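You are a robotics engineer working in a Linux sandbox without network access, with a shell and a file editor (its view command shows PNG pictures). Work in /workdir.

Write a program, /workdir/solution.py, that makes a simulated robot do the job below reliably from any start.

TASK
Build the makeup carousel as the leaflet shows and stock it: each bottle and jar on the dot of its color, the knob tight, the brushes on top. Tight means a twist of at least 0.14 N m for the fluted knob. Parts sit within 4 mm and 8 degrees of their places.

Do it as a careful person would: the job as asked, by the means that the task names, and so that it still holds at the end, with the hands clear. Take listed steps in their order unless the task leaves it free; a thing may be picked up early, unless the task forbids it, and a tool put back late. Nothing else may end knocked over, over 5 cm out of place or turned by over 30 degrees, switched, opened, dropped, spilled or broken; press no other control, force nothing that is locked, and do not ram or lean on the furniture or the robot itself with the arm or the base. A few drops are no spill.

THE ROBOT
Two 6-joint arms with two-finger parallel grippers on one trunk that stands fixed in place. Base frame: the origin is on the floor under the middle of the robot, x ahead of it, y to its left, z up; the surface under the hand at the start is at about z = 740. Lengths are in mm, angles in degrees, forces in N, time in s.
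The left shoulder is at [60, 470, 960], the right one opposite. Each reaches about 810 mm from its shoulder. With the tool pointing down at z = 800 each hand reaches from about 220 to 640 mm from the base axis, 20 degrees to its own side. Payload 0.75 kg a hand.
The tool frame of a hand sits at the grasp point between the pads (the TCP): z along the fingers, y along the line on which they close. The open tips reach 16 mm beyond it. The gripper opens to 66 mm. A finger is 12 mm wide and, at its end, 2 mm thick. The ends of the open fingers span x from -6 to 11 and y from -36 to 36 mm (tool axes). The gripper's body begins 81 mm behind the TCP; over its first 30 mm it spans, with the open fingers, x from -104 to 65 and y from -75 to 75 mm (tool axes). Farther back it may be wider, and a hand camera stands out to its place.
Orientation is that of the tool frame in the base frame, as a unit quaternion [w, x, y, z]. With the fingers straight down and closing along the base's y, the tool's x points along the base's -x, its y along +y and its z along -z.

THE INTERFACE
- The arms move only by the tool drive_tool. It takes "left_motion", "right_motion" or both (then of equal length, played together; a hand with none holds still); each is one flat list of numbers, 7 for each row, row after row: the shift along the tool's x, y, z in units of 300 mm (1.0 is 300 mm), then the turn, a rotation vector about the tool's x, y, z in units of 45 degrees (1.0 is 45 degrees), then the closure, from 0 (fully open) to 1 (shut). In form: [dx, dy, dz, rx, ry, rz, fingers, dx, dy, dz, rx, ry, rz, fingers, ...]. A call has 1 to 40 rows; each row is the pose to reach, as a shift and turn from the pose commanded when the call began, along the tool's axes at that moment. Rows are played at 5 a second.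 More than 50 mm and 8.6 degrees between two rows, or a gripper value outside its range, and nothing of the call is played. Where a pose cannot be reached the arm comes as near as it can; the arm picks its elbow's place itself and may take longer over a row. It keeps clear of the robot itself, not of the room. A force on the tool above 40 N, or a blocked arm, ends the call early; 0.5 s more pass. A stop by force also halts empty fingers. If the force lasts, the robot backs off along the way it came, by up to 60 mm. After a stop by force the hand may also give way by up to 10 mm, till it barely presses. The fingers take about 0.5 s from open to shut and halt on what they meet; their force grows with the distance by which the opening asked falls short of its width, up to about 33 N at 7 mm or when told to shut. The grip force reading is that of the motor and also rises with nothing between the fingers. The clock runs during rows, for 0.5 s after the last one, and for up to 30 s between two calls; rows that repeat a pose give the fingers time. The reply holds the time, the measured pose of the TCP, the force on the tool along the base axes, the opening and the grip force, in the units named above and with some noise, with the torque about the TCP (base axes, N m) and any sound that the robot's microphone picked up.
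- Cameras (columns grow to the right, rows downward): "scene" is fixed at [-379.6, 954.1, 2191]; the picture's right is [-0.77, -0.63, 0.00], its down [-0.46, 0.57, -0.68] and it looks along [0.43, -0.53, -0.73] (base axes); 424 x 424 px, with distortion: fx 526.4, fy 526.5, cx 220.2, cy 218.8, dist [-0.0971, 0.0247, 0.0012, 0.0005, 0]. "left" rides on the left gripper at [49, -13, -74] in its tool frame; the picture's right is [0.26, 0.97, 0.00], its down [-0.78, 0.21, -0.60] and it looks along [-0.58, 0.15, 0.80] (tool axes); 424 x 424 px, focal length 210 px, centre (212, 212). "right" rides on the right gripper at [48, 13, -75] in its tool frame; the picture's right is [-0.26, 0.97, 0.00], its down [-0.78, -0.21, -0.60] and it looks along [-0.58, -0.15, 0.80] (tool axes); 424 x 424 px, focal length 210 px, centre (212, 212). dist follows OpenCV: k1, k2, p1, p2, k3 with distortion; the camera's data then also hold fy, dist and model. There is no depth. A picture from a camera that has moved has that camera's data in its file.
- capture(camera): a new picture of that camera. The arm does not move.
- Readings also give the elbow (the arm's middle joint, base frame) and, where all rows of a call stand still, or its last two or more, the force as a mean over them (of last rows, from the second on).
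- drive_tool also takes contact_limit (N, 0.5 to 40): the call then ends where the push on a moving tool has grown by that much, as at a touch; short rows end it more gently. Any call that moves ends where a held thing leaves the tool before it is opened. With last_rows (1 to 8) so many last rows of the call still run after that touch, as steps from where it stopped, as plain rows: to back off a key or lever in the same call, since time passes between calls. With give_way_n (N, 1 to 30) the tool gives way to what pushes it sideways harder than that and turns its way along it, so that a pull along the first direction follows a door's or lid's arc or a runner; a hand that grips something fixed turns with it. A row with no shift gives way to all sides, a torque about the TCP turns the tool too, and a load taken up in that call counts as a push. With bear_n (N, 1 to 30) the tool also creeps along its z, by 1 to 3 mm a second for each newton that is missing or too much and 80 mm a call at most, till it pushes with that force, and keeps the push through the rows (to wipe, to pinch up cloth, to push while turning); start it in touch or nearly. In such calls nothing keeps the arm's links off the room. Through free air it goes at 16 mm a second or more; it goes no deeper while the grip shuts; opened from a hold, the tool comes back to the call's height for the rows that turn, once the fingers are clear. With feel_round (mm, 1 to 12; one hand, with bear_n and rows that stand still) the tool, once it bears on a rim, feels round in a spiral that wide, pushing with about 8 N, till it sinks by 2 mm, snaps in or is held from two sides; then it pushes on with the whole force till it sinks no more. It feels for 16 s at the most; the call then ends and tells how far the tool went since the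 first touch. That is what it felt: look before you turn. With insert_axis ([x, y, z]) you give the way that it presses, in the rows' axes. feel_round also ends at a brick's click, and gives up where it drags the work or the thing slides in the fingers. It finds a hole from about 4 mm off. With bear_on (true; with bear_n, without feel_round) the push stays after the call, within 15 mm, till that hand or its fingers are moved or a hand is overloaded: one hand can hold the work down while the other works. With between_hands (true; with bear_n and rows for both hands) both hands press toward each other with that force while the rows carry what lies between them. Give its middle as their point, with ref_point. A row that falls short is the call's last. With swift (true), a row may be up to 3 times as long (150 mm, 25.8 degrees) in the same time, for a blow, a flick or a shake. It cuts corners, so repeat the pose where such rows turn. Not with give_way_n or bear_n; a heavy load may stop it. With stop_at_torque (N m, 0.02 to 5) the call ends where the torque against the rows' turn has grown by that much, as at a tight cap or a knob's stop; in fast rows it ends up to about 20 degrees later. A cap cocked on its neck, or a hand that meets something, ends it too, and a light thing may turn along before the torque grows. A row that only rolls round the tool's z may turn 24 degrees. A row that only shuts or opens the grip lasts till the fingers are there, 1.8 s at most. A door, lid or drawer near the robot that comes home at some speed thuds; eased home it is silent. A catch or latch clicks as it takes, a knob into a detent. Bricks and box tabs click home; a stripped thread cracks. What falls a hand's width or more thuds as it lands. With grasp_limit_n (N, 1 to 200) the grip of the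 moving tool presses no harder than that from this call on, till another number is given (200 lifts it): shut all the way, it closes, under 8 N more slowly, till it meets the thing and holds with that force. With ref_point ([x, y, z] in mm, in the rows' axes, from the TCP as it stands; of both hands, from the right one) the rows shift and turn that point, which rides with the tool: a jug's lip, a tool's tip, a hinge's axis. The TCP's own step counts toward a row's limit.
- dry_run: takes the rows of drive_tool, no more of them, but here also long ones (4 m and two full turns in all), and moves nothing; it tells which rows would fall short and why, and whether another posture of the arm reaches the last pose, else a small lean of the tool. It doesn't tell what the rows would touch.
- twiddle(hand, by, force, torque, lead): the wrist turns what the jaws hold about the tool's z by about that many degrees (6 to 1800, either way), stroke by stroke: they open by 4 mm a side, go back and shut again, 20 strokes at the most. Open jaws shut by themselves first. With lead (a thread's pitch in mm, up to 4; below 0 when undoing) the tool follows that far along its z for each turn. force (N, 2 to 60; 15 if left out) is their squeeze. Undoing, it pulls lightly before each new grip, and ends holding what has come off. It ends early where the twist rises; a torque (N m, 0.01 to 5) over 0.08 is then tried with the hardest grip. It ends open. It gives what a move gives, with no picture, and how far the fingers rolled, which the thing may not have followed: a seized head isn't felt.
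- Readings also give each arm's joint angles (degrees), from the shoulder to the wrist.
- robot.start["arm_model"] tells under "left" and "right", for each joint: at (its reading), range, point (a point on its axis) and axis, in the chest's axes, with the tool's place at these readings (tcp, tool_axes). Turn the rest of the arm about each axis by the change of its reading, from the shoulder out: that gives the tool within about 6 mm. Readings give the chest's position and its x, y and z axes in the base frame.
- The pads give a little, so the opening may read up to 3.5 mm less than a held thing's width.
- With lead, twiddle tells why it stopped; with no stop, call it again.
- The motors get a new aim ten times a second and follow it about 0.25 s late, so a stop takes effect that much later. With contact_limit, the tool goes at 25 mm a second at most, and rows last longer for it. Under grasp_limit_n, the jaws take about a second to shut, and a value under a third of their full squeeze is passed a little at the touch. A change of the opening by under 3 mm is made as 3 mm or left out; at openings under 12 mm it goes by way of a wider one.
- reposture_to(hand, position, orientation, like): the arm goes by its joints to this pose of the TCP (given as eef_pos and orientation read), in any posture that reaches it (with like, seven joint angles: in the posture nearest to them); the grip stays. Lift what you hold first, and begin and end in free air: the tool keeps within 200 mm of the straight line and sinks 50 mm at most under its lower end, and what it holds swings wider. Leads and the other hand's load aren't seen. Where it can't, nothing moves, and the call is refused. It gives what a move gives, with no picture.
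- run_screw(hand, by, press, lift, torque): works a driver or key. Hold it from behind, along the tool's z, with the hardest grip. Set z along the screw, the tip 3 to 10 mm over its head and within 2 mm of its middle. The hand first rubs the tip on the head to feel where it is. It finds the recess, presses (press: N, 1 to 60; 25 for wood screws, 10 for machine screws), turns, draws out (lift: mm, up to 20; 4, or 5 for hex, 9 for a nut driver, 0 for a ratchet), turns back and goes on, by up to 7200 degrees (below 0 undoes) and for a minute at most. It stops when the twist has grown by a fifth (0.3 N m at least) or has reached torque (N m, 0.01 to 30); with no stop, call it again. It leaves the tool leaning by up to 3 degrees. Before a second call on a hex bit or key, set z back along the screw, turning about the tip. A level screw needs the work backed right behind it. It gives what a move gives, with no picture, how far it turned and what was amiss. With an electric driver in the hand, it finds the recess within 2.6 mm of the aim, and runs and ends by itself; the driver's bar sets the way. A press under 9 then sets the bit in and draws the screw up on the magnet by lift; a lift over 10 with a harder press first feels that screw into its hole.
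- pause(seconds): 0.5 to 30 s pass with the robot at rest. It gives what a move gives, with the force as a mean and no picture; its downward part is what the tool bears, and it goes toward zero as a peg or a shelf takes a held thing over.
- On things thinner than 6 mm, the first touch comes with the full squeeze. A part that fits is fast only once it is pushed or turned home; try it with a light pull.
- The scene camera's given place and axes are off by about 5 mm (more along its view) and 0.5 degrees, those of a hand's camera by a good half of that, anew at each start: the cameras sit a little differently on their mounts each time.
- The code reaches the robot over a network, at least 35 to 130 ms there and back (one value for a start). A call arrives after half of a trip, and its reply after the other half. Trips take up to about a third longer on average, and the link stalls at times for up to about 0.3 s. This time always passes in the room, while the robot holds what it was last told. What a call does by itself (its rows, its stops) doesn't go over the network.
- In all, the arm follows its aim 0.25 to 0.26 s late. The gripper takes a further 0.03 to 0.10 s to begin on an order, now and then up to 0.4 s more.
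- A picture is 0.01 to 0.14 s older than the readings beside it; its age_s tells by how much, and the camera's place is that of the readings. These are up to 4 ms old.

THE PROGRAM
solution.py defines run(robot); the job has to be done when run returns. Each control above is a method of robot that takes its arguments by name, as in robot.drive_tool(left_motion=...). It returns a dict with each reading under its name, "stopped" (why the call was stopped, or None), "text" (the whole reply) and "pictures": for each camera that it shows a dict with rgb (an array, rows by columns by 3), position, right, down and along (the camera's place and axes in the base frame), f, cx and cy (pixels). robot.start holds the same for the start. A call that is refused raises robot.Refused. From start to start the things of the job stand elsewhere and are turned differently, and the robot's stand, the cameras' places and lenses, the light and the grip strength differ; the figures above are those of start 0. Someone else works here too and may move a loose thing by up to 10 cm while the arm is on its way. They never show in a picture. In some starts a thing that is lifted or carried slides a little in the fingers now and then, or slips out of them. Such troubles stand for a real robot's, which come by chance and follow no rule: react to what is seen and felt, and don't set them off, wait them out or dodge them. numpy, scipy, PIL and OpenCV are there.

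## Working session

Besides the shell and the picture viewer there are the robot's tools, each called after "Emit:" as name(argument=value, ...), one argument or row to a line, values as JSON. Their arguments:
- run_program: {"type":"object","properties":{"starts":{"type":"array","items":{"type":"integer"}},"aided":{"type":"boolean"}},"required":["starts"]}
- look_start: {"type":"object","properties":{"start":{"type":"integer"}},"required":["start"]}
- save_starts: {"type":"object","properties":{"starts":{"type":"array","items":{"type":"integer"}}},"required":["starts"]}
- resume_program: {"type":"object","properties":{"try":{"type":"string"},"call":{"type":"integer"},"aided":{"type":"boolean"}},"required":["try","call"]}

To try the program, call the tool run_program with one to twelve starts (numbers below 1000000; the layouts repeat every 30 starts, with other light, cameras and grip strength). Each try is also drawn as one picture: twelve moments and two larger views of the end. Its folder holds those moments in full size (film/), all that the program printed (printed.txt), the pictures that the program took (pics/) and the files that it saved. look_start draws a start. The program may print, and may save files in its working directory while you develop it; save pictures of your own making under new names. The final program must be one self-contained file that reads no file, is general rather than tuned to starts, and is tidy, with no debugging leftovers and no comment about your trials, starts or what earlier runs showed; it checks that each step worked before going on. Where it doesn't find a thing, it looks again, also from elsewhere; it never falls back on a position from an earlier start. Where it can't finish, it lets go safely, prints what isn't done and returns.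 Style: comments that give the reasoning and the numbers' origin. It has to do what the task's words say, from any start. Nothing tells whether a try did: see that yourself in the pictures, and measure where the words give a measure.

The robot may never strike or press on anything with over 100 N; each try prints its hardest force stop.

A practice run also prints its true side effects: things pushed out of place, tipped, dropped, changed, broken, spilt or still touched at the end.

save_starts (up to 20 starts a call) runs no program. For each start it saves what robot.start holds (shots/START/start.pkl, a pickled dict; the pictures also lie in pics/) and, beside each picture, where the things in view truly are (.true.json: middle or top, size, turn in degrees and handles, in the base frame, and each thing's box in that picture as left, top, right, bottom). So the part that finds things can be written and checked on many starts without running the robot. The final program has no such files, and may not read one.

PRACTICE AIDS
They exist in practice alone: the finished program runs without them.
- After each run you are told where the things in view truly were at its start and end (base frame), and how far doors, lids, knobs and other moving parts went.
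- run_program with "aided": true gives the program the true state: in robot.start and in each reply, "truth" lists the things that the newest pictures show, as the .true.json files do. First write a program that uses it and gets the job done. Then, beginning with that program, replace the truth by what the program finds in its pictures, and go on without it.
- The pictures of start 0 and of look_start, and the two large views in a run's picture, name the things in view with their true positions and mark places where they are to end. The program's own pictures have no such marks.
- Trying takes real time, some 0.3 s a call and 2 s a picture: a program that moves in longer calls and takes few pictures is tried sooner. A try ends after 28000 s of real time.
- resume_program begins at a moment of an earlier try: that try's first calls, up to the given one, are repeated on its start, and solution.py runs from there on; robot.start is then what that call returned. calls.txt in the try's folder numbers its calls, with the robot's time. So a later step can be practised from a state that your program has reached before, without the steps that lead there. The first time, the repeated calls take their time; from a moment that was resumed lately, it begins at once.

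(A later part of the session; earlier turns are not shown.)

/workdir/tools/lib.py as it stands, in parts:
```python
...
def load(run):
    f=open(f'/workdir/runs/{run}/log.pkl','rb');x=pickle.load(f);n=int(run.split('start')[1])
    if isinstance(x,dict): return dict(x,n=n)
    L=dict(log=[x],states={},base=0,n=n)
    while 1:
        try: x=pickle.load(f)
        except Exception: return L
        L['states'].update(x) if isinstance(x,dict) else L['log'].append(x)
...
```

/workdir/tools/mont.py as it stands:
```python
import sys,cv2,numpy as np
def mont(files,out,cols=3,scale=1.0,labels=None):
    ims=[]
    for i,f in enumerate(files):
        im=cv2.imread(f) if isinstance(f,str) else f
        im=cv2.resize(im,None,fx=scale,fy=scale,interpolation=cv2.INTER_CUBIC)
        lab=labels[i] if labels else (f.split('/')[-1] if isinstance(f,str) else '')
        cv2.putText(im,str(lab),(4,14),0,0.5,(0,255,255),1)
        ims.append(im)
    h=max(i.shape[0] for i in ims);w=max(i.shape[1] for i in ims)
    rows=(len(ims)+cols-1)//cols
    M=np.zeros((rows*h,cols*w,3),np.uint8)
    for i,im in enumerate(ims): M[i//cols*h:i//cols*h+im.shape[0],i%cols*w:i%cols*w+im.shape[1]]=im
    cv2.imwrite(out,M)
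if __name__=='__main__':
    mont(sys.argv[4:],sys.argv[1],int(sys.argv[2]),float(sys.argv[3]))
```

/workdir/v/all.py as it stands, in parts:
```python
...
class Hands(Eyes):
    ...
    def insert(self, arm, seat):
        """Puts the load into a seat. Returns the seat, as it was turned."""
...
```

```bash
cd /workdir; cat src/h_find.py; cat dev/spy.py; cat tools/build.py; cat v/d3.py; ls dev tools runs | head -120
```

```text
# ------------------------------------------------------------------------ finding things

# Where the pads go on a part, how wide it is there, and the turns at which they lie flat on it
# (a period as for parts). The fingertips reach 9 mm lower than these points.
Grip = collections.namedtuple("Grip", "points width period")


class Kind:
    """A sort of part. It looks the same after a turn by its period; 0 means that it is round.
    Its mass (kg) is what an arm has to bear, and its lead the point that enters its seat first."""

    def __init__(self, name, shape, radius, height, period=0, grip=None, mass=0.05, proxy=None, lead=(0, 0, 0)):
        self.name, self.shape, self.radius, self.height, self.period = name, shape, radius, height, period
        self.grip, self.mass, self.lead = grip, mass, lead
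        self.proxy = proxy or shape   # what its colours are looked for with
        self.doubt = 12 if proxy else 4   # px by which the colours alone may misplace it

    def balls(self):
        """Points all over it, as balls without a radius."""
        points = self.shape.edges(np.array([1e4, 0, 0]))[:, :3]
        low = points * (1, 1, 0)
        points = np.vstack([points, low, low * 0.5])
        _, first = np.unique(np.rint(points / (4 + self.radius / 7)), axis=0, return_index=True)
        return np.c_[points[first], np.zeros(len(first))]

    @functools.cache
    def pattern(self, slant):
        """Points on the part and on the table round it, with their paints and weights, for an eye
        that lies toward +x, slant degrees from straight above. They hold for any turn of the part."""
        R = turn(1, slant)
        middle = UP * self.height / 2
        eye = middle + R[:, 2] * 420
        half = 1.25 * np.hypot(self.radius, self.height / 2 * R[0, 2]) + 8
        u, v = np.meshgrid(*[np.linspace(-half, half, 41)] * 2)
        rays = middle + np.outer(u, R[:, 0]) + np.outer(v, R[:, 1]) - eye
        ground = eye - rays * (eye[2] / rays[:, 2:])
        names = np.array([str(paint) for paint, _, _ in self.proxy.solids] + ["ground"])
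        casts = [self.proxy.cast(ground @ turn(2, yaw), eye @ turn(2, yaw)) for yaw in (0, 30, 60, 90)]
        seen = np.array([names[which] for which, _ in casts])
        paints = np.where((seen == seen[0]).all(0), seen[0], "None")
        away = cv2.distanceTransform((seen == "ground").all(0).reshape(u.shape).astype(np.uint8), cv2.DIST_L2, 3)
        away = away.ravel() * half / 20
        paints[(paints == "ground") & ((away < 3) | (away > 8 + half / 20))] = "None"
        points = ground + casts[0][1][:, None] * (eye - ground)
        groups = {p: np.flatnonzero(paints == p) for p in sorted(set(paints) - {"None"})}
        shares = {p: np.sqrt(len(i)) for p, i in groups.items() if p != "ground"}
        shares["ground"] = 0.4 * sum(shares.values())
        pattern = []
        for paint, i in groups.items():
            share = shares[paint] / sum(shares.values())
            i = i[np.random.RandomState(0).permutation(len(i))[:int(4 + 60 * share)]]
            pattern.append((paint, points[i], share))
        return pattern

    def colour_score(self, picture, spots, thinning=1):
        """For each spot on the table: how much the picture looks as if the part stood there
        (0 to 1), and how much that view counts."""
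        camera = picture.camera
        back = inverse(camera)
        feet = np.c_[spots, np.full(len(spots), TABLE_Z)]
        to_eye = camera[:3, 3] - feet - UP * self.height / 2
        distance = np.linalg.norm(to_eye, axis=1)
        slants = 10 * np.rint(np.degrees(np.arccos(to_eye[:, 2] / distance)) / 10).astype(int)
        middles = carry(back, feet + UP * self.height / 2)
        in_view = (middles[:, 2] > 30) & (np.abs(middles[:, :2]).max(1) < middles[:, 2] + self.radius)
        score, cover = np.zeros((2, len(spots)))
        for slant in np.unique(slants[in_view & (slants <= 60)]):
            i = np.flatnonzero(in_view & (slants == slant))
            toward = unit(to_eye[i] * (1, 1, 0))
            axes = np.stack([toward, np.cross(UP, toward), toward * 0 + UP], 1) @ camera[:3, :3]
            for paint, points, share in self.pattern(int(slant)):
                pixels = picture.project(carry(back, feet[i])[:, None] + points[::thinning] @ axes)
                shown = picture.shows(pixels)
                u, v = np.moveaxis(np.rint(pixels).astype(int) * shown[..., None], -1, 0)
                # A geometric mean over the paints, so that each of them has to be there.
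                alike = ((likeness(picture.tints[v, u], paint) * shown).sum(1) + 0.03) / (shown.sum(1) + 0.1)
                score[i] += share * np.log(np.maximum(alike, 0.01))
                cover[i] += share * shown.mean(1)
        return np.exp(score) * (cover > 0), np.clip(2 * cover - 1, 0, 1) * np.minimum(350 / distance, 1.5) ** 2

    def likely_spots(self, pictures, taken=(), count=1, last=(0, 0)):
        """The spots on the table, clear of the (spot, radius) that are taken, where the pictures
        together best show the part: (score, spot). Its last known spot is looked at first."""
        def agreement(spots, thinning):
            scores, weights = np.moveaxis([self.colour_score(p, spots, thinning) for p in pictures], 1, 0)
            return (scores * weights).sum(0) / (weights.sum(0) + 0.03 * len(pictures))

        def grid(middle, half, step):
            x, y = np.meshgrid(*(m + np.arange(-(h // step), h // step + 1) * step for m, h in zip(middle, half)))
            return np.c_[x.ravel(), y.ravel()]

        step = 4 + self.radius // 4
        spots = grid((455, 0), (305, 700), step)   # all that the arms reach of the table
        for at, radius in taken:
            spots = spots[np.linalg.norm(spots - at, axis=1) > self.radius + radius - 6]
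        rough, found = agreement(spots, 4), []
        seeds = [last] if np.linalg.norm(spots - last, axis=1).min() < step else []
        for _ in range(count):
            seeds.append(spots[rough.argmax()])
            rough[np.linalg.norm(spots - seeds[-1], axis=1) < 2 * self.radius] = -1
        for spot in seeds:
            for _ in range(3):   # uphill, until the best spot is no longer at the grid's border
                near = grid(spot, (step, step), step / 5)
                scores = agreement(near, 1)
                spot, moved = near[scores.argmax()], np.abs(near[scores.argmax()] - spot).max()
                if moved < 0.7 * step:
                    break
            if all(norm(spot - other) > step / 4 for _, other in found):
                found.append((scores.max(), spot))
        return sorted(found, key=lambda offer: -offer[0])


def lump(paint, radius, z0, z1):
    s = Shape()
    s.solid(paint, prism(polygon(radius), z0, z1))
    return s


def rack_proxy():
    s = lump("pink", 40, 30, 80)
    s.solid(None, prism(rectangle(104, 116), 0, 20))
    return s


FOOT = Kind("foot", foot_shape(), 75, 52, 0, Grip([(0, 0, 38)], 16, 0), 0.0)   # it is never lifted
RING = Kind("glide ring", ring_shape(), 28, 12, 0, Grip([(0, 0, 10.5)], 56, 0))
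TURNTABLE = Kind("turntable", turntable_shape(), 113, 38, 360, Grip([(0, 0, 19)], 24, 90), 0.35)
JARS = [Kind(p + " jar", jar_shape(p), 20.4, 40, 0, Grip([(0, 0, 29)], 40.8, 0)) for p in ("yellow", "teal")]
LACQUERS = [Kind(p + " lacquer", lacquer_shape(p), 15, 74, 0, Grip([(0, 0, 56)], 16.2, 0)) for p in ("purple", "red")]
PERFUME = Kind("perfume", bottle_shape("blue", 45, 23.4, 56, "gold", 79), 26, 79, 180, Grip([(0, 0, 71)], 19, 0))
FOUNDATIONS = [Kind(p + " foundation", bottle_shape(p, 27.3, 27.3, 59.4, "black", 83), 20, 83, 90,
                    Grip([(0, 0, 75)], 19, 0)) for p in ("tan", "brown")]
COLUMN = Kind("column", column_shape(), 24, 122, 90, Grip([(0, 0, 82)], 46, 90), 0.1)
DIVIDER = Kind("divider", divider_shape(), 44, 100, 360, Grip([(-16, 0, 80), (-20, 0, 88)], 4, 180), lead=(-44, 0, 0))
DECK = Kind("deck", deck_shape(), 70, 20, 90, Grip([(*at, 17.5) for at in CUPS], 30, 0), 0.12)
KNOB = Kind("knob", knob_shape(), 14.8, 37, 0, Grip([(0, 0, 26)], 29.6, 0))
BRUSH = Kind("brush", brush_shape(), 17.3, 70, 0, Grip([(0, 0, 57)], 34.8, 0))
RACK = Kind("rack", rack_shape(RACK_SLOTS), 70, 104, 180, proxy=rack_proxy())
EMPTY_RACK = Kind("rack", rack_shape(), 78, 20, 360, proxy=lump("rack", 52, 0, 20))
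# In the order of the search: a thing that has the colours of another comes after it.
KIT = [TURNTABLE, FOOT, DECK, RACK, PERFUME, *LACQUERS, *JARS, *FOUNDATIONS, *[BRUSH] * 4, RING, COLUMN, KNOB]


def toppled(kind, paint, middle, height, rolls=(0,), slope=0):
    """How a part lies once it has fallen over. It is looked for by the paint that it has round the
    point middle mm up its axis; that point is then height mm above the table. Returns a kind that
    stands for this patch of paint, and the part's poses in that kind's frame."""
    patch = Kind(kind.name, kind.shape, height, 2 * height, proxy=lump(paint, 0.9 * height, 0, 1.8 * height))
    return patch, [pose(UP * height, turn(1, 90 - slope) @ turn(2, roll)) @ pose(-UP * middle) for roll in rolls]


TOPPLED = {PERFUME: toppled(PERFUME, "blue", 28, 11.7, (90,)), COLUMN: toppled(COLUMN, "white", 51, 22.5, (0, 34, 56)),
           KNOB: toppled(KNOB, "gold", 24, 14.5), BRUSH: toppled(BRUSH, "bristle", 58, 16.6, slope=5),
           **{kind: toppled(kind, kind.name.split()[0], middle, height) for kinds, middle, height in
              ((JARS, 16, 20), (LACQUERS, 19, 15), (FOUNDATIONS, 30, 13.7)) for kind in kinds}}


# ----------------------------------------------------------------------------- the survey

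LANDMARKS = [FOOT, TURNTABLE, DECK, PERFUME, *LACQUERS, FOUNDATIONS[0]]   # none is like anything else


def finger_sighting(pictures, gap):
    """Where the camera sits on its mount. The fingers are all that stays sharp in a mean picture."""
    first = pictures[0]
    mean = Picture(dict(first.data, rgb=np.mean([p.data["rgb"] for p in pictures], 0)), first.calibration, first.q)
    fit = mean.fit(fingers_shape(gap), inverse(camera_mount(first.calibration.side)),
                   firmness(Calibration.SPREAD[12:]), reaches=(24, 16, 10, 6, 4, 3, 2, 1.5, 1.5))
    if fit.match < 0.7:
        raise Trouble("a hand camera does not show its fingers where they should be")
    return Sighting(first.calibration, first.q, None, fit)


def colour_sightings(pictures):
    """Rough bearings of the landmarks, picture by picture, for a first calibration."""
    sightings, places = [], {}
    for kind in LANDMARKS:
        found = [(*kind.likely_spots([p])[0], p) for p in pictures]
        scores, spots = np.array([f[0] for f in found]), np.array([f[1] for f in found])
        # Uncalibrated views of one thing lie up to some 60 mm apart.
        friends = (np.linalg.norm(spots[:, None] - spots, axis=2) < 60) & (scores > 0.5)
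        group = np.flatnonzero(friends[(friends @ scores ** 4).argmax()])
        if len(group) < 2:
            continue
        places[kind] = upright(*spots[group].mean(0), TABLE_Z)
        for i in group:
            p = found[i][2]
            T = inverse(p.camera) @ upright(*spots[i], TABLE_Z)
            ray = unit(inverse(T)[:3, 3])
            info = np.zeros((6, 6))
            info[:3, :3] = (np.eye(3) - 0.99 * np.outer(ray, ray)) / 4.0 ** 2
            sightings.append(Sighting(p.calibration, p.q, kind, Fit(T, info, 1.0, 1.0)))
    return sightings, places
import pickle, time, io, os, sys
np.set_printoptions(linewidth=200,suppress=True,precision=2)
class Spy:
    def __init__(s,robot):
        s._r=robot;s.start=robot.start;s.Refused=robot.Refused;s.n=0;s.f=open('log.pkl','wb');s.put(('start',{},robot.start))
    def put(s,x): pickle.dump(x,s.f);s.f.flush()
    def __getattr__(s,name):
        f=getattr(s._r,name)
        def call(**kw):
            r=f(**kw);s.n+=1;s.put((name,kw,r));return r
        return call
def _kinds():
    return {('%s%d'%(k.name,k is EMPTY_RACK)):k for k in KIT+[DIVIDER,EMPTY_RACK]}
def save_state(obj,robot):
    class P(pickle.Pickler):
        def persistent_id(s,o):
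            if o is robot: return 'robot'
            if isinstance(o,Kind): return '%s%d'%(o.name,o is EMPTY_RACK)
            if isinstance(o,type) and globals().get(o.__name__) is o and o.__module__==Kind.__module__: return 'class '+o.__name__
    f=io.BytesIO();P(f).dump(obj);return f.getvalue()
def load_state(b,robot):
    class U(pickle.Unpickler):
        def persistent_load(s,k): return robot if k=='robot' else globals()[k[6:]] if k.startswith('class ') else _kinds()[k]
    return U(io.BytesIO(b)).load()
def harness(robot,body):
    import builtins,traceback,resource
    robot=Spy(robot);t0=time.time();count=collections.Counter();out=open('log.txt','w');said=[]
    def log(*a): builtins.print(robot.n,*a,file=out,flush=True)
    def say(*a): log('SAY',*a);said.append(' '.join(map(str,(robot.n,*a))))
    globals()['print']=say
    Eyes.log=lambda s,*a:log(*a)
    def mark(s,k):
        count[k]+=1;k+=str(count[k]);robot.put({k:(robot.n,save_state(s,robot))})
        log('MARK',k,round(time.time()-t0),round(time.process_time()),resource.getrusage(0).ru_maxrss//1000)
    Eyes.mark=mark
    def seen(s): robot.capture(camera='scene');s.mark('trouble')
    Eyes.seen=seen
    try: body(robot)
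    except Exception as e: log(traceback.format_exc());said.append('END %r %s'%(e,[f.name for f in traceback.extract_tb(e.__traceback__)][2:]))
    builtins.print(*[s[:160] for s in said[-7:]],sep='\n')
import sys,glob
src=''.join(open(f).read() for f in sorted(glob.glob('/workdir/src/*.py')))
for f in sys.argv[1:]: src+='\n\n'+open('/workdir/dev/spy.py').read()+'\n\n'+open(f'/workdir/dev/{f}.py').read()
open('/workdir/solution.py','w').write(src);compile(src,'solution.py','exec');print(len(src.splitlines()),'lines')
import sys,re;sys.path.insert(0,'/workdir/tools');sys.path.insert(0,'/workdir/v')
from d2 import *
def compound(a,b,z):
    s=Shape();m=b.marks.copy();m[:,2]+=z
    s.marks=np.vstack([a.marks,m]);s.flanks=a.flanks+[(r0,z0+z,r1,z1+z,c,at) for r0,z0,r1,z1,c,at in b.flanks]
    s.solids=a.solids
    return s
BOTH=compound(TURNTABLE.shape,COLUMN.shape,5)
ONLY=compound(Shape(),COLUMN.shape,5)
for run in sys.argv[1:]:
    L,P,E=episodes(run)
    for e in E:
        h=load_state(L['states'][e['mark']][1],None);arm=[a for a in h.arms if a.side==e['side']][0];helper=h.other(arm)
        arm.q=reading(L,e['grip'],arm.side);w=h.world;tt=w.one(TURNTABLE)
        div=min(w.all(DIVIDER),key=lambda d:norm(carry(d.T,(-16,0,80))-carry(arm.T,PAD)))
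        if getattr(div.parent,"kind",0) is not EMPTY_RACK: continue
        div.put(div.T,arm);print(run,'episode',e['side']);T0=tt.T.copy();frame=None
        for what,n in e['ev'][:7]:
            arm.q=reading(L,n,arm.side)
            if frame is None: frame=upright(*T0[:3,3],yaw_of(T0)+90*round((yaw_of(div.T)-yaw_of(T0))/90))
            txt=''
            for side in (arm.side,helper.side):
              p=P[max(i for i in P if i<=n and P[i].calibration.side==side)]
              for sh in (TURNTABLE.shape,BOTH,ONLY)[:3 if side==arm.side else 2]:
                w.shape=lambda t:sh
                f=w.sight(tt,p,4,RESTING);T=p.camera@f.T
                d=offset(frame,T@inverse(T0)@frame);txt+=' |%5.1f %5.1f %5.1f m%.2f n%3d'%(*d[[0,1,5]],f.match,f.visible*len(sh.marks))
            print(n,'h%4.0f'%(div.T[2,3]-tt.T[2,3]-5),txt)
dev:
e1.py
e2.py
e3.py
e4.py
e5.py
e6.py
e7.py
e8.py
full.py
knob.py
spy.py
survey.py
sv.py

runs:
002_start1
004_start0
005_start16
006_start16
007_start16
008_start16
008_start18
009_start16
009_start5
010_start0
010_start1
010_start17
010_start2
010_start3
010_start8
011_start13
011_start14
011_start20
011_start21
011_start22
011_start29
011_start3
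011_start4
012_start7
013_start7
014_start7
015_start7
016_start7
017_start7
018_start7
019_start7
020_start7
021_start7
022_start7
023_start3
023_start7
024_start7
025_start3
026_start3
027_start5
028_start0
028_start1
028_start2
029_start10
029_start11
029_start12
029_start13
029_start14
029_start15
029_start16
029_start17
029_start4
029_start6
029_start8
029_start9
030_start18
030_start19
030_start20
030_start21
030_start22
030_start23
030_start24
030_start25
030_start26
030_start27
030_start28
030_start29
031_start0
031_start1
031_start10
031_start11
031_start12
031_start2
031_start24
031_start26
031_start4
031_start6
031_start8
031_start9
032_start1
032_start12
032_start2
032_start24
032_start4
032_start6
033_start1
033_start12
033_start15
033_start24
033_start34
033_start9
034_start15
034_start17
034_start20
034_start22
034_start27
034_start3
034_start34
034_start9

tools:
ba.py
base0.py
bench.py
```

```bash
cd /workdir; cat tools/ed.py tools/lg.sh; cat dev/full.py; cat tools/dry.py; cat tools/lib.py; for r in runs/034_*; do echo $r; grep -c . $r/log.txt; grep SAY $r/log.txt | cut -c1-150; done
```

```text
def edit(p,*pairs):
    p='/workdir/'+p;s=open(p).read()
    for a,b in pairs:
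        assert a in s,(p,a)
        s=s.replace(a,b)
    open(p,'w').write(s)
def between(p,a,b,new):
    p='/workdir/'+p;s=open(p).read();i=s.index(a);j=s.index(b,i+1) if b else len(s);open(p,'w').write(s[:i]+new+s[j:])
#!/bin/bash
# run from to [exclude]
awk -v a=$2 -v b=$3 '$1>=a && $1<=b' /workdir/runs/$1/log.txt | grep -v -E "${4:-XXXX}" | sed -E 's/ +/ /g; s/\[ /[/g; s/([0-9]\.[0-9])[0-9]( |\])/\1\2/g; s/-0\. /0 /g; s/ 0\. / 0 /g' | cut -c1-110
def run(robot):
    def body(robot):
        job=Job(robot)
        for phase in (job.build,job.leave):
            try: phase()
            except Trouble as trouble: print("Giving up: %s."%trouble)
        print("Not done: "+"; ".join(job.undone()) if job.undone() else "The carousel is built and stocked.")
    harness(robot,body)
"""whole job, planning only, on the true layouts"""
from t10 import *
import traceback,os
class Robot:
    Refused=KeyError
class DryArm(Arm):
    def __init__(s,side):
        s.side=side;s.skew=None;s.calibration=Calibration(side);s.held=None;s.gap=66;s.q=solve_joints(side,rest_pose(side));s.closure=0;s.aim=s.q;s.bias=np.zeros(6)
        s.reply=collections.defaultdict(int);s.width=4
    def track(s,readings,free=True):
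        for q in readings:
            assert np.isfinite(q).all()
            if q[2]<8 or q[1]>69.8 or abs(q[5])>173 or q[4]>124 or q[4]<6 or abs(q[3])>130: s.job.warn.add('limit %s %s'%(s.job.now,q.round()//10*10))
        if np.abs(np.diff([s.q]+list(readings),axis=0)).max()>25: s.job.warn.add('jump '+s.job.now)
        s.q=readings[-1];s.job.rows+=len(readings)
    def open_to(s,gap): s.closure=1-min(gap,OPEN)/OPEN;s.gap=gap if gap else s.width-1
    def shut(s,f=0): s.open_to(0)
    def relax(s): pass
    def roll(s,a): return 0
    def look(s): return None
    def take_aim(s): pass
class Dry(Job):
    def __init__(s,n):
        h=load_state(open('/workdir/v/sv%d.pkl'%n,'rb').read(),None);s.world=h.world;s.arms=[DryArm('left'),DryArm('right')]
        for a,b in zip(s.arms,h.arms): a.calibration=b.calibration;a.calibration.values[1]+=float(os.environ.get("SH",0));a.q=a.reading_for(rest_pose(a.side))
        s.planner=Planner(s.world,s.arms);s.tight=False;s.out=[];s.warn=set();s.rows=0;s.now=''
        for a in s.arms: a.job=s
    def survey(s,a): pass
    def seen(s): raise
    def gauge(s,arm,t):
        for a in(50,-50): s.view(arm,t.T[:3,3],220,a)
        return []
    def mark(s,k): pass
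    def log(s,*a):
        if a[0] in('plan','stow'): s.out.append('%s%s:%s%.0f'%('>'*(a[0]=='stow'),a[1].split()[-1][:3],a[2][0],a[3]))
    def spot(s,*a): return True
    def see_held(s,*a): return 0
    def post(s,arm,seat):
        T=s.planner.lookout(s.other(arm),arm,seat)
        if T is None: s.warn.add('no lookout');return
        cam=(T@camera_mount('left'))[:3,3]-carry(seat.T,(0,0,100));s.out.append('[%d %.2f]'%(norm(cam),abs(unit(cam)@seat.T[:3,1])));s.travel(s.other(arm),T)
    def pick(s,thing,plan): s.now=thing.name;plan.arm.width=thing.kind.grip.width;super().pick(thing,plan)
    def release(s,arm,*a): super().release(arm,*a);arm.width=4
    def see_pressing(s,*a): return np.zeros(6),0
    def lower(s,arm,seat): arm.line(s.at(arm,seat,0));return 0
    def check_seated(s,*a): pass
    def knob_height(s,*a): return 0
    def stroke(s,*a): return True
World.dot_colours=lambda s,p:[np.array(PAINTS[k]) for k in 'yellow teal purple red blue tan brown'.split()[::1]]
if __name__=='__main__':
    for n in map(int,sys.argv[1:]):
        t0=time.time();j=Dry(n);err=''
        try: j.build()
        except Trouble as e: err='TROUBLE %s %s %s'%(j.now,e,[f.name for f in traceback.extract_tb(e.__traceback__)][2:])
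        except Exception: err=traceback.format_exc()[-600:]
        f=j.world.one(FOOT).spot;print(n,[round(norm(f-SHOULDER[s][:2])) for s in SHOULDER],*j.out,j.rows,round(time.time()-t0),sorted(j.warn)[:3] or '',err,flush=True)
import sys,pickle,glob,time,json
sys.path.insert(0,'/workdir/tools')
from mont import mont
exec(compile(''.join(open(f).read() for f in sorted(glob.glob('/workdir/src/*.py'))),'/workdir/v/all.py','exec'))
open('/workdir/v/all.py','w').write(''.join(open(f).read() for f in sorted(glob.glob('/workdir/src/*.py'))))
np.set_printoptions(linewidth=200,suppress=True,precision=2)
def draw(p,items,size=620,box=None,gamma=.8):
    px=np.vstack([p.outline(m[s],T)[0] for sh,T in items for m,s in [p.visible(sh,T)]]+[np.zeros((0,2))])
    if box is None: c=(px.min(0)+px.max(0))/2;r=(px.max(0)-px.min(0)).max()/2+8
    else: c=np.array(box[:2],float);r=box[2]
    z=size/2/r;M=np.array([[z,0,size/2-z*c[0]],[0,z,size/2-z*c[1]]])
    im=cv2.warpAffine((255*(np.asarray(p.data['rgb'])[...,::-1]/255)**gamma).astype('u1'),M,(size,size),flags=cv2.INTER_CUBIC)
    for q in px: cv2.circle(im,tuple(np.rint((q*z+M[:,2])*16).astype(int)),14,(0,0,255),-1,cv2.LINE_AA,4)
    return im
def survey_pictures(L):
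    cal={s:Calibration(s) for s in SHOULDER};P=[];S0=[]
    for side in cal:
        S=[s for s in L["shots"] if s[0]==side];d=dict(S[0][3]["pictures"][side]);d["rgb"]=np.mean([s[3]["pictures"][side]["rgb"] for s in S],0)
        f=Picture(d,None,None).fit(fingers_shape(S[0][2]),inverse(camera_mount(side)),firmness(Calibration.SPREAD[12:]),reaches=(24,16,10,6,4,3,2,1.5,1.5))
        S0.append(Sighting(cal[side],S[0][1],None,f))
    adjust(S0,{})
    for side,q,gap,r in L["shots"]:
        p=Picture(r["pictures"][side],cal[side],q);p.cover_fingers(gap);P.append(p)
    return cal,P,S0
def load(run):
    f=open(f'/workdir/runs/{run}/log.pkl','rb');x=pickle.load(f);n=int(run.split('start')[1])
    if isinstance(x,dict): return dict(x,n=n)
    L=dict(log=[x],states={},base=0,n=n)
    while 1:
        try: x=pickle.load(f)
        except Exception: return L
        L['states'].update(x) if isinstance(x,dict) else L['log'].append(x)
def truth(L):
    out={}
    for n,kw,r in L['log']:
        for t in r.get('truth') or []: out[(t['name'],*t['centre'])]=t
    return list(out.values())
exec(open('/workdir/dev/spy.py').read())
def state(run,key): return load_state(load(run)['states'][key][1],None)
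def shots(run,h=None):
    """{call number: Picture} with the calibration of the run's last state"""
    L=load(run);h=h or load_state(list(L['states'].values())[-1][1],None);cal={a.side:a.calibration for a in h.arms};out={};last=L['log'][0][2]
    for i,(n,kw,r) in enumerate(L['log']):
        if n=='capture' and kw['camera']!='scene':
            s=kw['camera'];p=Picture(r['pictures'][s],cal[s],read_joints(s,last));p.gap=last[s+'_finger_gap'];p.cover_fingers(p.gap);out[i+L['base']]=p
        elif 'time' in r and 'left_eef_pos' in r: last=r
    return out
def bgr(p): return np.asarray(p.data['rgb'])[...,::-1].astype('u1').copy()
runs/034_start15
938
161 SAY Try 1 with the turntable: the turntable slipped out of the fingers.
618 SAY Try 1 with the divider: the divider sticks.
840 SAY Try 1 with the divider: the divider sticks.
926 SAY Try 2 with the divider: the divider does not go into its place.
1011 SAY Try 3 with the divider: the divider sticks.
1437 SAY The carousel is built and stocked.
runs/034_start17
690
54 SAY Try 1 with the deck: the deck is not where it was.
996 SAY The brush was put in its place, but cannot be made out there.
1098 SAY Try 1 with the brush: the brush has fallen onto the table.
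1157 SAY Try 2 with the brush: the brush is not to be found.
1213 SAY Try 3 with the brush: the brush is not to be found.
1269 SAY Try 4 with the brush: the brush is not to be found.
1325 SAY Try 5 with the brush: the brush is not to be found.
1381 SAY Try 6 with the brush: the brush is not to be found.
1437 SAY Try 7 with the brush: the brush is not to be found.
1438 SAY Giving up: the brush would not go into its place.
1438 SAY Not done: the brush is not in its place
runs/034_start20
567
969 SAY The carousel is built and stocked.
runs/034_start22
566
160 SAY Try 1 with the glide ring: the glide ring is not where it was.
998 SAY The carousel is built and stocked.
runs/034_start27
638
603 SAY Try 1 with the divider: the right hand has come down on something.
972 SAY Try 1 with the brush: the brush sticks.
1110 SAY The carousel is built and stocked.
runs/034_start3
577
995 SAY The carousel is built and stocked.
runs/034_start34
583
80 SAY Try 1 with the knob: the knob is not where it was.
982 SAY The carousel is built and stocked.
runs/034_start9
659
617 SAY Try 1 with the divider: the divider sticks.
694 SAY Try 1 with the knob: the knob is not where it was.
1068 SAY The carousel is built and stocked.
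```

```bash
cd /workdir; grep -n MARK runs/034_start27/log.txt | tr '\n' ';'; echo; awk '/MARK column1/,/MARK deck1/' runs/034_start27/log.txt | cut -c1-140 | head -230
```

```text
1:49 MARK survey1 189 35 249;31:160 MARK foot1 400 40 249;49:192 MARK glide ring1 456 42 249;67:230 MARK turntable1 520 43 249;91:272 MARK yellow jar1 592 45 249;107:295 MARK teal jar1 630 47 249;123:320 MARK purple lacquer1 668 48 249;139:345 MARK red lacquer1 708 50 249;194:418 MARK perfume1 840 54 249;230:472 MARK tan foundation1 930 56 249;246:498 MARK brown foundation1 970 57 249;263:525 MARK column1 1028 58 249;298:576 MARK divider1 1154 61 249;309:604 MARK trouble1 1209 63 249;337:635 MARK divider2 1333 65 249;368:676 MARK divider3 1466 67 249;398:719 MARK divider4 1641 72 249;413:744 MARK deck1 1694 73 249;428:771 MARK knob1 1757 75 249;533:947 MARK tight1 2823 77 249;552:973 MARK trouble2 3027 110 249;573:1011 MARK brush1 3132 115 249;591:1041 MARK brush2 3206 121 249;607:1068 MARK brush3 3271 124 249;625:1095 MARK brush4 3379 138 249;
525 MARK column1 1028 58 249
525 plan divider right 2.8 0
531 spot rack [-0.45  0.26  0.18  0.04] 0.96 0.29
533 spot rack [-0.01  0.29  0.33  0.  ] 0.94 0.26
537 grip 2.9 [ 0.37  0.23 -0.08 -0.14  0.2  -0.03]
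540 spot turntable [ 0.74 -0.02  0.04 -0.2 ] 0.76 0.42
544 post [-1.58  0.07 -0.29  0.06  0.23  0.03] 0.8 0.38
546 held left [-0.49 -0.    1.54  0.    0.44 -0.  ] 0.78 0.5
546 held right [-0.   -0.18  0.   -0.08 -0.   -0.12] 0.94 0.31
546 spot turntable [ 0.8   0.82  0.34 -0.01] 0.72 0.41
553 held left [-0.55 -0.   -2.85  0.   -0.52 -0.  ] 0.84 0.5
553 held right [0.   0.37 0.   0.17 0.   0.11] 0.89 0.31
553 rocked [-0.67 -0.67 -0.04  0.27  0.14  0.04] 0.73 0.4
553 lie [  0.38   2.78 102.92   0.97   1.04  -0.29] 0.3 [2.5, 2.2, 16.4]
556 held left [ 0.09 -0.   -0.41  0.   -0.1  -0.  ] 0.81 0.5
556 held right [0.   0.1  0.   0.15 0.   0.  ] 0.89 0.31
556 spot turntable [-1.01 -0.52  0.01  0.06] 0.71 0.39
562 held left [-0.32 -0.    0.3   0.    0.02 -0.  ] 0.88 0.48
562 held right [ 0.    0.03 -0.   -0.43  0.   -0.17] 0.98 0.31
562 rocked [ 0.35 -0.22  0.38  0.78  0.4   0.37] 0.74 0.37
562 lie [-0.01 -2.91 88.84 -0.12 -1.15 -0.42] 0.9 [-0.6, -2.1, 2.4]
563 lowered 79 [ 1.86  0.06 77.29  0.22 -0.8  -0.09] [-0.3, -1.0, 2.5]
564 lowered 67 [ 0.61 -1.44 64.87 -0.2  -0.39 -0.07] [0.0, 0.3, 3.6]
565 lowered 55 [ 1.1   0.58 54.01  0.18 -0.46 -0.02] [0.7, 1.4, 3.7]
566 lowered 44 [ 1.05 -0.01 42.43  0.09 -0.4  -0.2 ] [0.6, 1.7, 4.1]
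567 lowered 32 [ 1.11 -0.16 31.44  0.09 -0.41 -0.16] [1.0, 1.2, 3.6]
568 lowered 21 [ 1.43 -0.59 19.62  0.04 -0.49 -0.05] [0.5, 0.3, 3.2]
569 lowered 10 [ 0.89 -0.56  8.56 -0.01 -0.32 -0.09] [1.1, 2.7, 3.5]
570 lowered -1 [ 0.31 -0.69  1.08  0.02 -0.13 -0.11] [1.2, 2.6, 10.2]
573 held left [-0.52 -0.   -1.29  0.    0.32 -0.  ] 0.78 0.27
573 held right [ 0.    0.04 -0.    0.13  0.   -0.18] 0.96 0.28
573 rocked [ 0.04  0.11  1.85  2.94 -0.15 -0.11] 0.72 0.3
573 lie [ 0.03 -0.48  1.18  0.22 -3.45  0.31] 2.9 [-1.4, -1.8, 2.2]
576 spot turntable [0.49 1.14 0.14 0.15] 0.84 0.29
576 after [ 0.99 -0.17  1.56  0.14  0.16  0.15] 0.95 0.27
576 MARK divider1 1154 61 249
576 plan divider right 2.6 10
582 spot rack [ 0.11 -0.07  0.1  -0.05] 0.93 0.37
584 spot rack [-0.07  0.08  0.14  0.01] 0.93 0.37
591 grip 2.9 [ 0.18 -0.2  -1.61  0.16  0.49  0.03]
594 spot turntable [-0.1  -1.41  0.04 -0.34] 0.68 0.3
597 post [-0.88 -0.04  0.13  0.05  0.07  0.24] 0.73 0.26
599 held left [-0.68 -0.   -2.97  0.   -0.47  0.  ] 0.86 0.5
599 held right [ 0.    0.42  0.    0.23  0.   -0.48] 0.95 0.28
599 spot turntable [ 0.26 -1.29 -0.17  0.45] 0.68 0.3
603 SAY Try 1 with the divider: the right hand has come down on something.
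604 MARK trouble1 1209 63 249
608 spot turntable [-0.33  1.23  0.03 -0.43] 0.71 0.3
611 post [-0.33  0.36  0.36  0.03  0.06  0.23] 0.77 0.26
613 held left [ 0.42 -0.   -0.48  0.   -0.04  0.  ] 0.83 0.5
613 held right [ 0.    0.15  0.   -0.03  0.    0.12] 0.83 0.28
613 spot turntable [-0.38 -1.14 -0.19  0.51] 0.68 0.3
617 held left [-0.95 -0.    2.61 -0.    0.28  0.  ] 0.89 0.48
617 held right [-0.   -0.46  0.   -0.23  0.   -0.26] 0.89 0.27
617 rocked [ 0.31  1.37  0.17 -0.22 -0.19 -0.65] 0.69 0.28
617 lie [ 0.46 -1.23 89.67  0.12  0.1   1.04] 0.3 [9.3, 18.4, 2.1]
618 lowered 80 [-0.04  0.31 80.94  0.03 -0.16 -0.17] [9.0, 17.9, 0.9]
619 lowered 71 [ 0.03  0.24 71.11 -0.36 -0.14 -0.06] [1.0, 1.7, 3.8]
620 lowered 61 [ 0.08  0.77 61.97 -0.3  -0.32  0.12] [2.4, 3.6, 3.4]
621 lowered 52 [-0.01  0.86 53.47 -0.23 -0.31  0.04] [1.6, 2.2, 4.2]
622 lowered 43 [ 0.42  0.61 45.98 -0.22 -0.31  0.03] [1.9, 1.9, 3.5]
623 lowered 36 [ 0.46  0.46 38.99 -0.27 -0.44 -0.04] [2.2, 4.4, 4.9]
624 lowered 29 [ 0.49  0.61 29.74 -0.28 -0.57  0.22] [0.8, 2.4, 3.5]
625 lowered 20 [ 3.19 -0.35 24.4  -0.06 -0.91 -0.24] [-0.5, -0.7, 2.3]
626 lowered 14 [ 0.53 -1.48 17.27 -0.44 -0.48 -0.18] [1.2, 4.7, 3.8]
627 lowered 7 [ 2.84 -0.96 10.86 -0.17 -0.87  0.1 ] [0.7, 1.5, 2.2]
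628 lowered 1 [ 0.62 -0.66  1.6  -0.46 -0.35  0.1 ] [-3.9, -6.7, 0.6]
629 lowered -2 [ 1.41 -0.22  0.67 -0.12 -0.32  0.12] [-6.8, -10.9, 0.4]
632 held left [-1.93  0.    2.12 -0.   -0.86 -0.  ] 0.75 0.22
632 held right [ 0.   -0.25  0.   -0.1  -0.    0.43] 0.91 0.06
632 rocked [ 0.04  0.36  0.29 -0.19 -0.12 -0.6 ] 0.7 0.15
632 lie [ 4.42 -0.05 -1.89  0.01 -1.33  0.73] 0.2 [-0.4, 0.9, 1.6]
635 spot turntable [-0.35  4.6  -0.1   0.13] 0.7 0.2
635 after [ 0.14  0.1  -1.14 -0.04 -0.27 -0.06] 0.92 0.22
635 MARK divider2 1333 65 249
635 plan divider right 2.5 10
641 spot rack [ 0.18 -0.31  0.25  0.05] 0.95 0.49
643 spot rack [-0.28  0.31  0.26 -0.02] 0.93 0.48
647 grip 2.9 [ 0.08 -0.88  0.31  0.33 -0.01  0.31]
650 spot turntable [-0.24 -4.57  0.08 -0.64] 0.66 0.26
653 post [0.19 0.36 0.41 0.09 0.01 0.07] 0.75 0.3
655 held left [ 1.12 -0.   -2.72  0.   -0.29  0.  ] 0.92 0.5
655 held right [-0.    0.66  0.    0.24  0.    0.38] 0.95 0.29
655 spot turntable [-0.1  -0.24 -0.14  0.16] 0.68 0.28
659 held left [ 0.74 -0.    2.18  0.    0.15 -0.  ] 0.94 0.49
659 held right [-0.   -0.08 -0.   -0.22 -0.    0.27] 0.81 0.29
659 rocked [-0.07 -0.26  0.14  1.17 -0.83  0.25] 0.7 0.27
659 lie [ 5.45  2.49 89.47 -0.82  0.44 -0.81] 1.4 [10.8, 18.2, 0.4]
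660 lowered 80 [-0.07  0.96 79.49 -0.02 -0.1   0.03] [-3.4, -6.7, 0.0]
661 lowered 69 [ 0.44  1.4  70.53  0.08 -0.2  -0.4 ] [0.7, 1.5, 3.8]
662 lowered 61 [ 0.41  0.69 63.02  0.12  0.02 -0.2 ] [2.2, 3.3, 3.3]
663 lowered 53 [ 2.75  0.45 54.2   0.31 -0.5  -0.3 ] [1.5, 2.8, 3.8]
664 lowered 44 [ 0.57  0.24 45.55  0.4  -0.28 -0.09] [1.7, 3.2, 4.1]
665 lowered 36 [-0.32  0.65 36.19  0.18 -0.02 -0.07] [-2.4, -3.1, 0.9]
666 lowered 26 [ 1.79  0.69 27.18  0.21 -0.41 -0.13] [1.3, 2.0, 3.4]
667 lowered 17 [ 0.44  0.39 19.06  0.25 -0.21 -0.13] [-0.3, -0.3, 3.0]
668 lowered 9 [ 0.25  0.26 10.56  0.37 -0.19 -0.29] [1.3, 2.7, 4.2]
669 lowered 1 [-0.44  0.64  1.75  0.15 -0.15  0.06] [1.5, 2.0, 3.2]
670 lowered -2 [-0.27  1.67 -0.2   0.42 -0.16  0.21] [-5.9, -10.0, 3.0]
673 held left [ 1.15  0.    3.95  0.    0.73 -0.  ] 0.78 0.21
673 held right [-0.   -0.15  0.   -0.13 -0.   -2.82] 0.0 0.0
673 rocked [ 0.74  0.01 -0.08  0.32 -0.37  0.45] 0.6 0.12
673 lie [-2.34  1.16 -4.09  0.01  0.9  -0.22] 0.5 [-0.4, -0.6, 0.6]
676 spot turntable [-2.11  2.83 -0.03  0.27] 0.71 0.19
676 after [-0.07  0.05 -0.53  0.01 -0.12  2.73] 0.83 0.26
676 MARK divider3 1466 67 249
676 plan divider right 0.3 20
681 spot rack [ 0.2  -0.07  0.21 -0.07] 0.95 0.55
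683 spot rack [-0.47  0.18  0.19  0.09] 0.9 0.41
691 grip 2.9 [ 0.62  0.86 -0.82  0.35  1.13  0.09]
694 spot turntable [ 2.32 -2.58 -0.03  0.3 ] 0.72 0.18
697 post [ 0.43  0.02  0.45  0.06 -0.02 -0.09] 0.72 0.37
699 held left [ 1.53 -0.   -0.62  0.   -1.16 -0.  ] 0.93 0.5
699 held right [-0.    0.38 -0.01 -0.64 -0.    0.07] 0.84 0.27
699 spot turntable [ 0.37  0.27  0.24 -0.05] 0.68 0.21
704 held left [-0.59 -0.   -1.87  0.   -0.09 -0.  ] 0.89 0.48
704 held right [-0.    0.27 -0.    0.61 -0.   -0.29] 0.82 0.26
704 rocked [-0.07  0.02 -0.    0.34  0.2  -0.15] 0.8 0.18
704 lie [ 1.45 -0.86 92.34  1.03  0.4   0.16] 0.4 [0.1, 2.2, 3.2]
705 lowered 82 [ 0.59 -0.2  81.52  0.08 -0.09 -0.17] [4.3, 17.4, 0.3]
706 lowered 72 [-0.42 -1.73 71.77 -0.04  0.1   0.  ] [-0.7, 1.0, 3.9]
707 lowered 62 [-0.38 -1.05 61.46  0.12  0.26 -0.03] [-0.2, 3.2, 3.0]
708 lowered 51 [ 0.08  0.07 49.6   0.33  0.1  -0.23] [0.2, 3.8, 3.4]
709 lowered 40 [-0.26  0.05 38.32  0.22  0.2   0.  ] [-0.5, 3.0, 3.8]
710 lowered 28 [-0.39 -0.3  28.44  0.07  0.1   0.18] [-1.1, 0.4, 2.4]
711 lowered 18 [-0.24 -0.58 19.29 -0.07  0.06 -0.09] [-1.3, 2.8, 4.1]
712 lowered 9 [-0.44 -0.45 10.23 -0.09  0.34 -0.02] [0.5, 1.8, 4.2]
713 lowered 0 [-0.28 -0.86  1.32 -0.2   0.15 -0.31] [-1.1, 2.8, 7.0]
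716 held left [-0.1   0.    1.34  0.    0.28  0.  ] 0.66 0.24
716 slid? [-3.67 -0.    4.28  0.    6.68  0.  ] 0.64 0.23
716 held right [ 0.   -0.54 -0.    0.3  -0.    0.44] 0.98 0.27
716 rocked [ 0.33 -0.04 -0.08  0.34  0.28  0.  ] 0.81 0.12
716 lie [-0.06  0.23  0.07  0.26  0.15 -0.83] 0.4 [-0.9, 0.5, 0.6]
719 spot turntable [-0.7   1.39  0.04  0.21] 0.68 0.28
719 after [-0.82  0.22 -0.07  0.02 -0.58 -2.05] 0.94 0.23
719 MARK divider4 1641 72 249
719 plan deck right 0.3 20
725 spot deck [ 0.38 -1.07  0.24  0.02] 0.9 0.72
727 spot deck [-0.02 -0.28  0.31  0.08] 0.94 0.54
732 grip 30.6 [-0.96  0.34 -0.64 -0.17 -0.62  0.2 ]
735 held right [-0.24  0.01 -0.03  0.1   0.36 -0.13] 0.93 0.36
735 spot turntable [ 0.87 -1.26  0.04 -0.4 ] 0.76 0.11
739 held right [-0.06  0.01  0.05 -0.02 -0.05 -0.03] 0.9 0.35
739 rocked [ 0.14  0.35 -0.2  -0.41 -0.43  0.1 ] 0.82 0.09
739 lie [ 1.39 -0.58 -0.17  0.6   0.16 -0.11] 0.6 [-0.3, 1.1, 5.7]
741 held right [ 0.01  0.02  0.03  0.07 -0.03 -0.01] 0.91 0.35
741 rocked [ 0.23  0.21 -0.24 -0.56 -0.42  0.03] 0.8 0.08
741 lie [ 1.3  -0.51 -0.08  0.76  0.02  0.02] 0.7 [1.4, 4.8, 0.8]
744 spot turntable [ 0.14 -0.14  0.03  0.09] 0.73 0.11
744 after [ 0.16  0.09  0.37 -0.01 -0.19 -0.33] 0.89 0.49
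744 MARK deck1 1694 73 249
```

```bash
cd /workdir; cat v/d2.py; cat > v/e1.py <<'E'
import sys;sys.path.insert(0,'/workdir/tools')
from lib import *
L=load('034_start27')
for i,(n,kw,r) in enumerate(L['log']):
    if 594<=i<=637 and 'left_eef_pos' in r: print(i,n,[k for k in kw if 'motion' in k],r['time'],r['left_eef_pos'],r['left_joint angles'])
    elif 594<=i<=637: print(i,n,kw,r['pictures'][kw['camera']]['position'])
E
python3 v/e1.py
```

```text
import sys,re;sys.path.insert(0,'/workdir/tools')
from lib import *
def episodes(run):
    L=load(run);lines=open(f'/workdir/runs/{run}/log.txt').read().splitlines()
    P=shots(run);out=[];cur=None;mark=None
    for l in lines:
        w=l.split()
        if not w or not w[0].isdigit(): continue
        n=int(w[0])
        if w[1]=='MARK':
            mark=w[2]
        if w[1]=='plan': cur=dict(side=w[3],mark=mark,ev=[]) if w[2]=='divider' else None; out+=[cur] if cur else []
        if cur is not None:
            if w[1]=='grip': cur['grip']=n
            if w[1]=='post': cur['ev'].append(('post',n))
            if w[1]=='held' and w[2]!=cur['side']: cur['ev'].append(('watch',n))
    return L,P,[e for e in out if 'grip' in e]
def reading(L,n,side):
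    while 'left_eef_pos' not in L['log'][n][2]: n-=1
    return read_joints(side,L['log'][n][2])
def collect(run):
    L,P,E=episodes(run);out=[]
    for e in E:
        h=load_state(L['states'][e['mark']][1],None);arm=[a for a in h.arms if a.side==e['side']][0];helper=h.other(arm)
        arm.q=reading(L,e['grip'],arm.side);w=h.world;tt=w.one(TURNTABLE)
        div=min(w.all(DIVIDER),key=lambda d:norm(carry(d.T,(-16,0,80))-carry(arm.T,PAD)))
        if getattr(div.parent,"kind",0) is not EMPTY_RACK: continue
        div.put(div.T,arm);local=div.local;skew=np.eye(4);seq=[]
        for what,n in e['ev']:
            k=max(i for i in P if i<=n and P[i].calibration.side==helper.side);p=P[k]
            arm.q=reading(L,n,arm.side)
            if what=='post':
                own=P[max(i for i in P if i<=n and P[i].calibration.side==arm.side)];h.spot(tt,own,4)
                fit=w.sight(tt,p,4,(3,3,1.5,.2,.2,.5));skew=tt.T@inverse(p.camera@fit.T)
            else:
                p.skew=skew;seq.append((n,p,div.T.copy(),w.in_the_way(div,p.camera),tt.T.copy()))
        out.append(seq)
    return out
Eyes.log=lambda *a:0
if __name__=='__main__':
  for run in sys.argv[1:]:
    for seq in collect(run):
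        print(run,'episode')
        for n,p,T,others,tt in seq:
            about=pose((-16,0,80));ex=inverse(p.camera)@T
            (_,st),=p.search(DIVIDER.shape,[ex],5,others)
            f=p.fit(DIVIDER.shape,ex,firmness((4,.3,4,.3,4,.3),about),others,start=st)
            d=offset(ex@about,f.T@about);lead=carry(inverse(tt)@p.camera@f.T,(-44,0,0))
            print(' ',n,'h %5.1f'%(T[2,3]-tt[2,3]-5),d[[0,2,4]],'m %.2f v %.2f'%(f.match,f.visible),'r %.1f z %.1f'%(np.hypot(*lead[:2]),lead[2]-5))
594 capture {'camera': 'right'} [ 299.   -17.2 1048.4]
595 drive_tool ['left_motion'] 1059.4 [280.6, 263.7, 1033.8] [57.5, -17.1, 0.0, 116.3, -23.1, 73.6, 60.1]
596 drive_tool ['left_motion'] 1063.2 [171.7, 60.4, 1010.3] [89.8, 2.7, 0.0, 104.2, -38.7, 62.1, 92.4]
597 capture {'camera': 'left'} [  88.2   73.4 1041.9]
598 capture {'camera': 'right'} [ 298.4  -17.4 1049.9]
599 capture {'camera': 'left'} [  88.2   73.4 1042. ]
600 drive_tool ['right_motion'] 1065.8 [171.6, 60.1, 1010.4] [89.8, 2.8, 0.0, 104.2, -38.7, 62.1, 92.4]
601 drive_tool ['right_motion'] 1066.8 [171.6, 60.0, 1010.4] [89.8, 2.8, 0.0, 104.2, -38.7, 62.1, 92.4]
602 drive_tool ['right_motion'] 1067.8 [171.6, 59.9, 1010.4] [89.8, 2.8, 0.0, 104.2, -38.7, 62.1, 92.4]
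603 drive_tool ['right_motion'] 1068.8 [171.8, 59.9, 1010.3] [89.8, 2.8, 0.0, 104.2, -38.7, 62.1, 92.4]
604 capture {'camera': 'scene'} [-273.8 -460.2 2055.5]
605 drive_tool ['left_motion'] 1073.7 [293.7, 351.1, 1046.4] [37.9, -23.4, 0.0, 117.3, -14.6, 79.8, 40.8]
606 drive_tool ['left_motion'] 1077.5 [314.7, 465.7, 1074.9] [0.5, -21.9, 0.0, 109.3, 0.6, 89.3, 4.3]
607 drive_tool ['right_motion'] 1079.7 [314.9, 465.7, 1075.2] [0.5, -21.9, 0.0, 109.2, 0.6, 89.3, 4.3]
608 capture {'camera': 'right'} [ 298.9  -16.4 1047.2]
609 drive_tool ['left_motion'] 1084.8 [279.8, 265.0, 1037.3] [57.5, -17.7, 0.0, 116.1, -23.0, 74.0, 59.9]
610 drive_tool ['left_motion'] 1088.6 [172.7, 62.5, 1010.8] [89.6, 2.5, 0.0, 104.3, -38.4, 62.3, 91.9]
611 capture {'camera': 'left'} [  89.1   75.  1042.5]
612 capture {'camera': 'right'} [ 298.8  -17.1 1048.6]
613 capture {'camera': 'left'} [  89.1   74.9 1042.6]
614 drive_tool ['right_motion'] 1091.2 [172.6, 62.0, 1011.1] [89.7, 2.5, 0.0, 104.2, -38.4, 62.3, 91.9]
615 drive_tool ['right_motion'] 1093.2 [172.1, 61.3, 1011.2] [89.7, 2.6, 0.0, 104.2, -38.4, 62.3, 91.9]
616 capture {'camera': 'right'} [ 299.3  -15.9 1013.5]
617 capture {'camera': 'left'} [  88.7   74.4 1043.1]
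618 drive_tool ['right_motion'] 1095.5 [172.1, 61.0, 1011.4] [89.7, 2.6, 0.0, 104.1, -38.4, 62.3, 91.9]
619 drive_tool ['right_motion'] 1097.1 [172.0, 60.8, 1011.5] [89.7, 2.6, 0.0, 104.1, -38.4, 62.3, 91.9]
620 drive_tool ['right_motion'] 1098.7 [172.4, 60.9, 1011.7] [89.7, 2.6, 0.0, 104.1, -38.4, 62.3, 91.9]
621 drive_tool ['right_motion'] 1100.2 [172.4, 60.7, 1011.7] [89.7, 2.6, 0.0, 104.0, -38.4, 62.3, 91.9]
622 drive_tool ['right_motion'] 1101.9 [172.4, 60.6, 1011.8] [89.7, 2.6, 0.0, 104.0, -38.4, 62.3, 91.9]
623 drive_tool ['right_motion'] 1103.5 [172.3, 60.5, 1011.8] [89.7, 2.6, 0.0, 104.0, -38.5, 62.3, 91.9]
624 drive_tool ['right_motion'] 1105.1 [172.3, 60.4, 1011.9] [89.7, 2.6, 0.0, 104.0, -38.5, 62.3, 91.9]
625 drive_tool ['right_motion'] 1106.7 [172.0, 60.3, 1011.9] [89.7, 2.7, 0.0, 104.0, -38.5, 62.3, 91.9]
626 drive_tool ['right_motion'] 1108.3 [171.9, 60.2, 1011.9] [89.7, 2.7, 0.0, 104.0, -38.5, 62.3, 91.9]
627 drive_tool ['right_motion'] 1110.0 [171.9, 60.1, 1011.9] [89.7, 2.7, 0.0, 103.9, -38.5, 62.3, 91.9]
628 drive_tool ['right_motion'] 1111.5 [171.9, 60.1, 1011.9] [89.7, 2.7, 0.0, 103.9, -38.5, 62.3, 91.9]
629 drive_tool ['right_motion'] 1113.0 [171.9, 60.0, 1011.9] [89.7, 2.7, 0.0, 103.9, -38.5, 62.3, 91.9]
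630 drive_tool ['right_motion'] 1114.0 [171.9, 60.0, 1011.9] [89.7, 2.7, 0.0, 103.9, -38.5, 62.3, 91.9]
631 capture {'camera': 'right'} [297.5 -17.9 923.8]
632 capture {'camera': 'left'} [  88.5   73.1 1043.3]
633 drive_tool ['right_motion'] 1115.6 [171.8, 59.9, 1011.9] [89.7, 2.7, 0.0, 103.9, -38.5, 62.3, 91.9]
634 drive_tool ['right_motion'] 1118.0 [171.8, 59.8, 1011.9] [89.7, 2.7, 0.0, 103.9, -38.5, 62.3, 91.9]
635 capture {'camera': 'left'} [  88.5   73.  1043.3]
636 drive_tool ['left_motion'] 1123.5 [294.5, 351.0, 1047.8] [37.9, -23.4, 0.0, 117.1, -14.7, 79.8, 40.5]
637 drive_tool ['left_motion'] 1127.5 [316.7, 465.6, 1075.6] [0.8, -21.7, 0.0, 109.0, 0.2, 89.1, 4.1]
```

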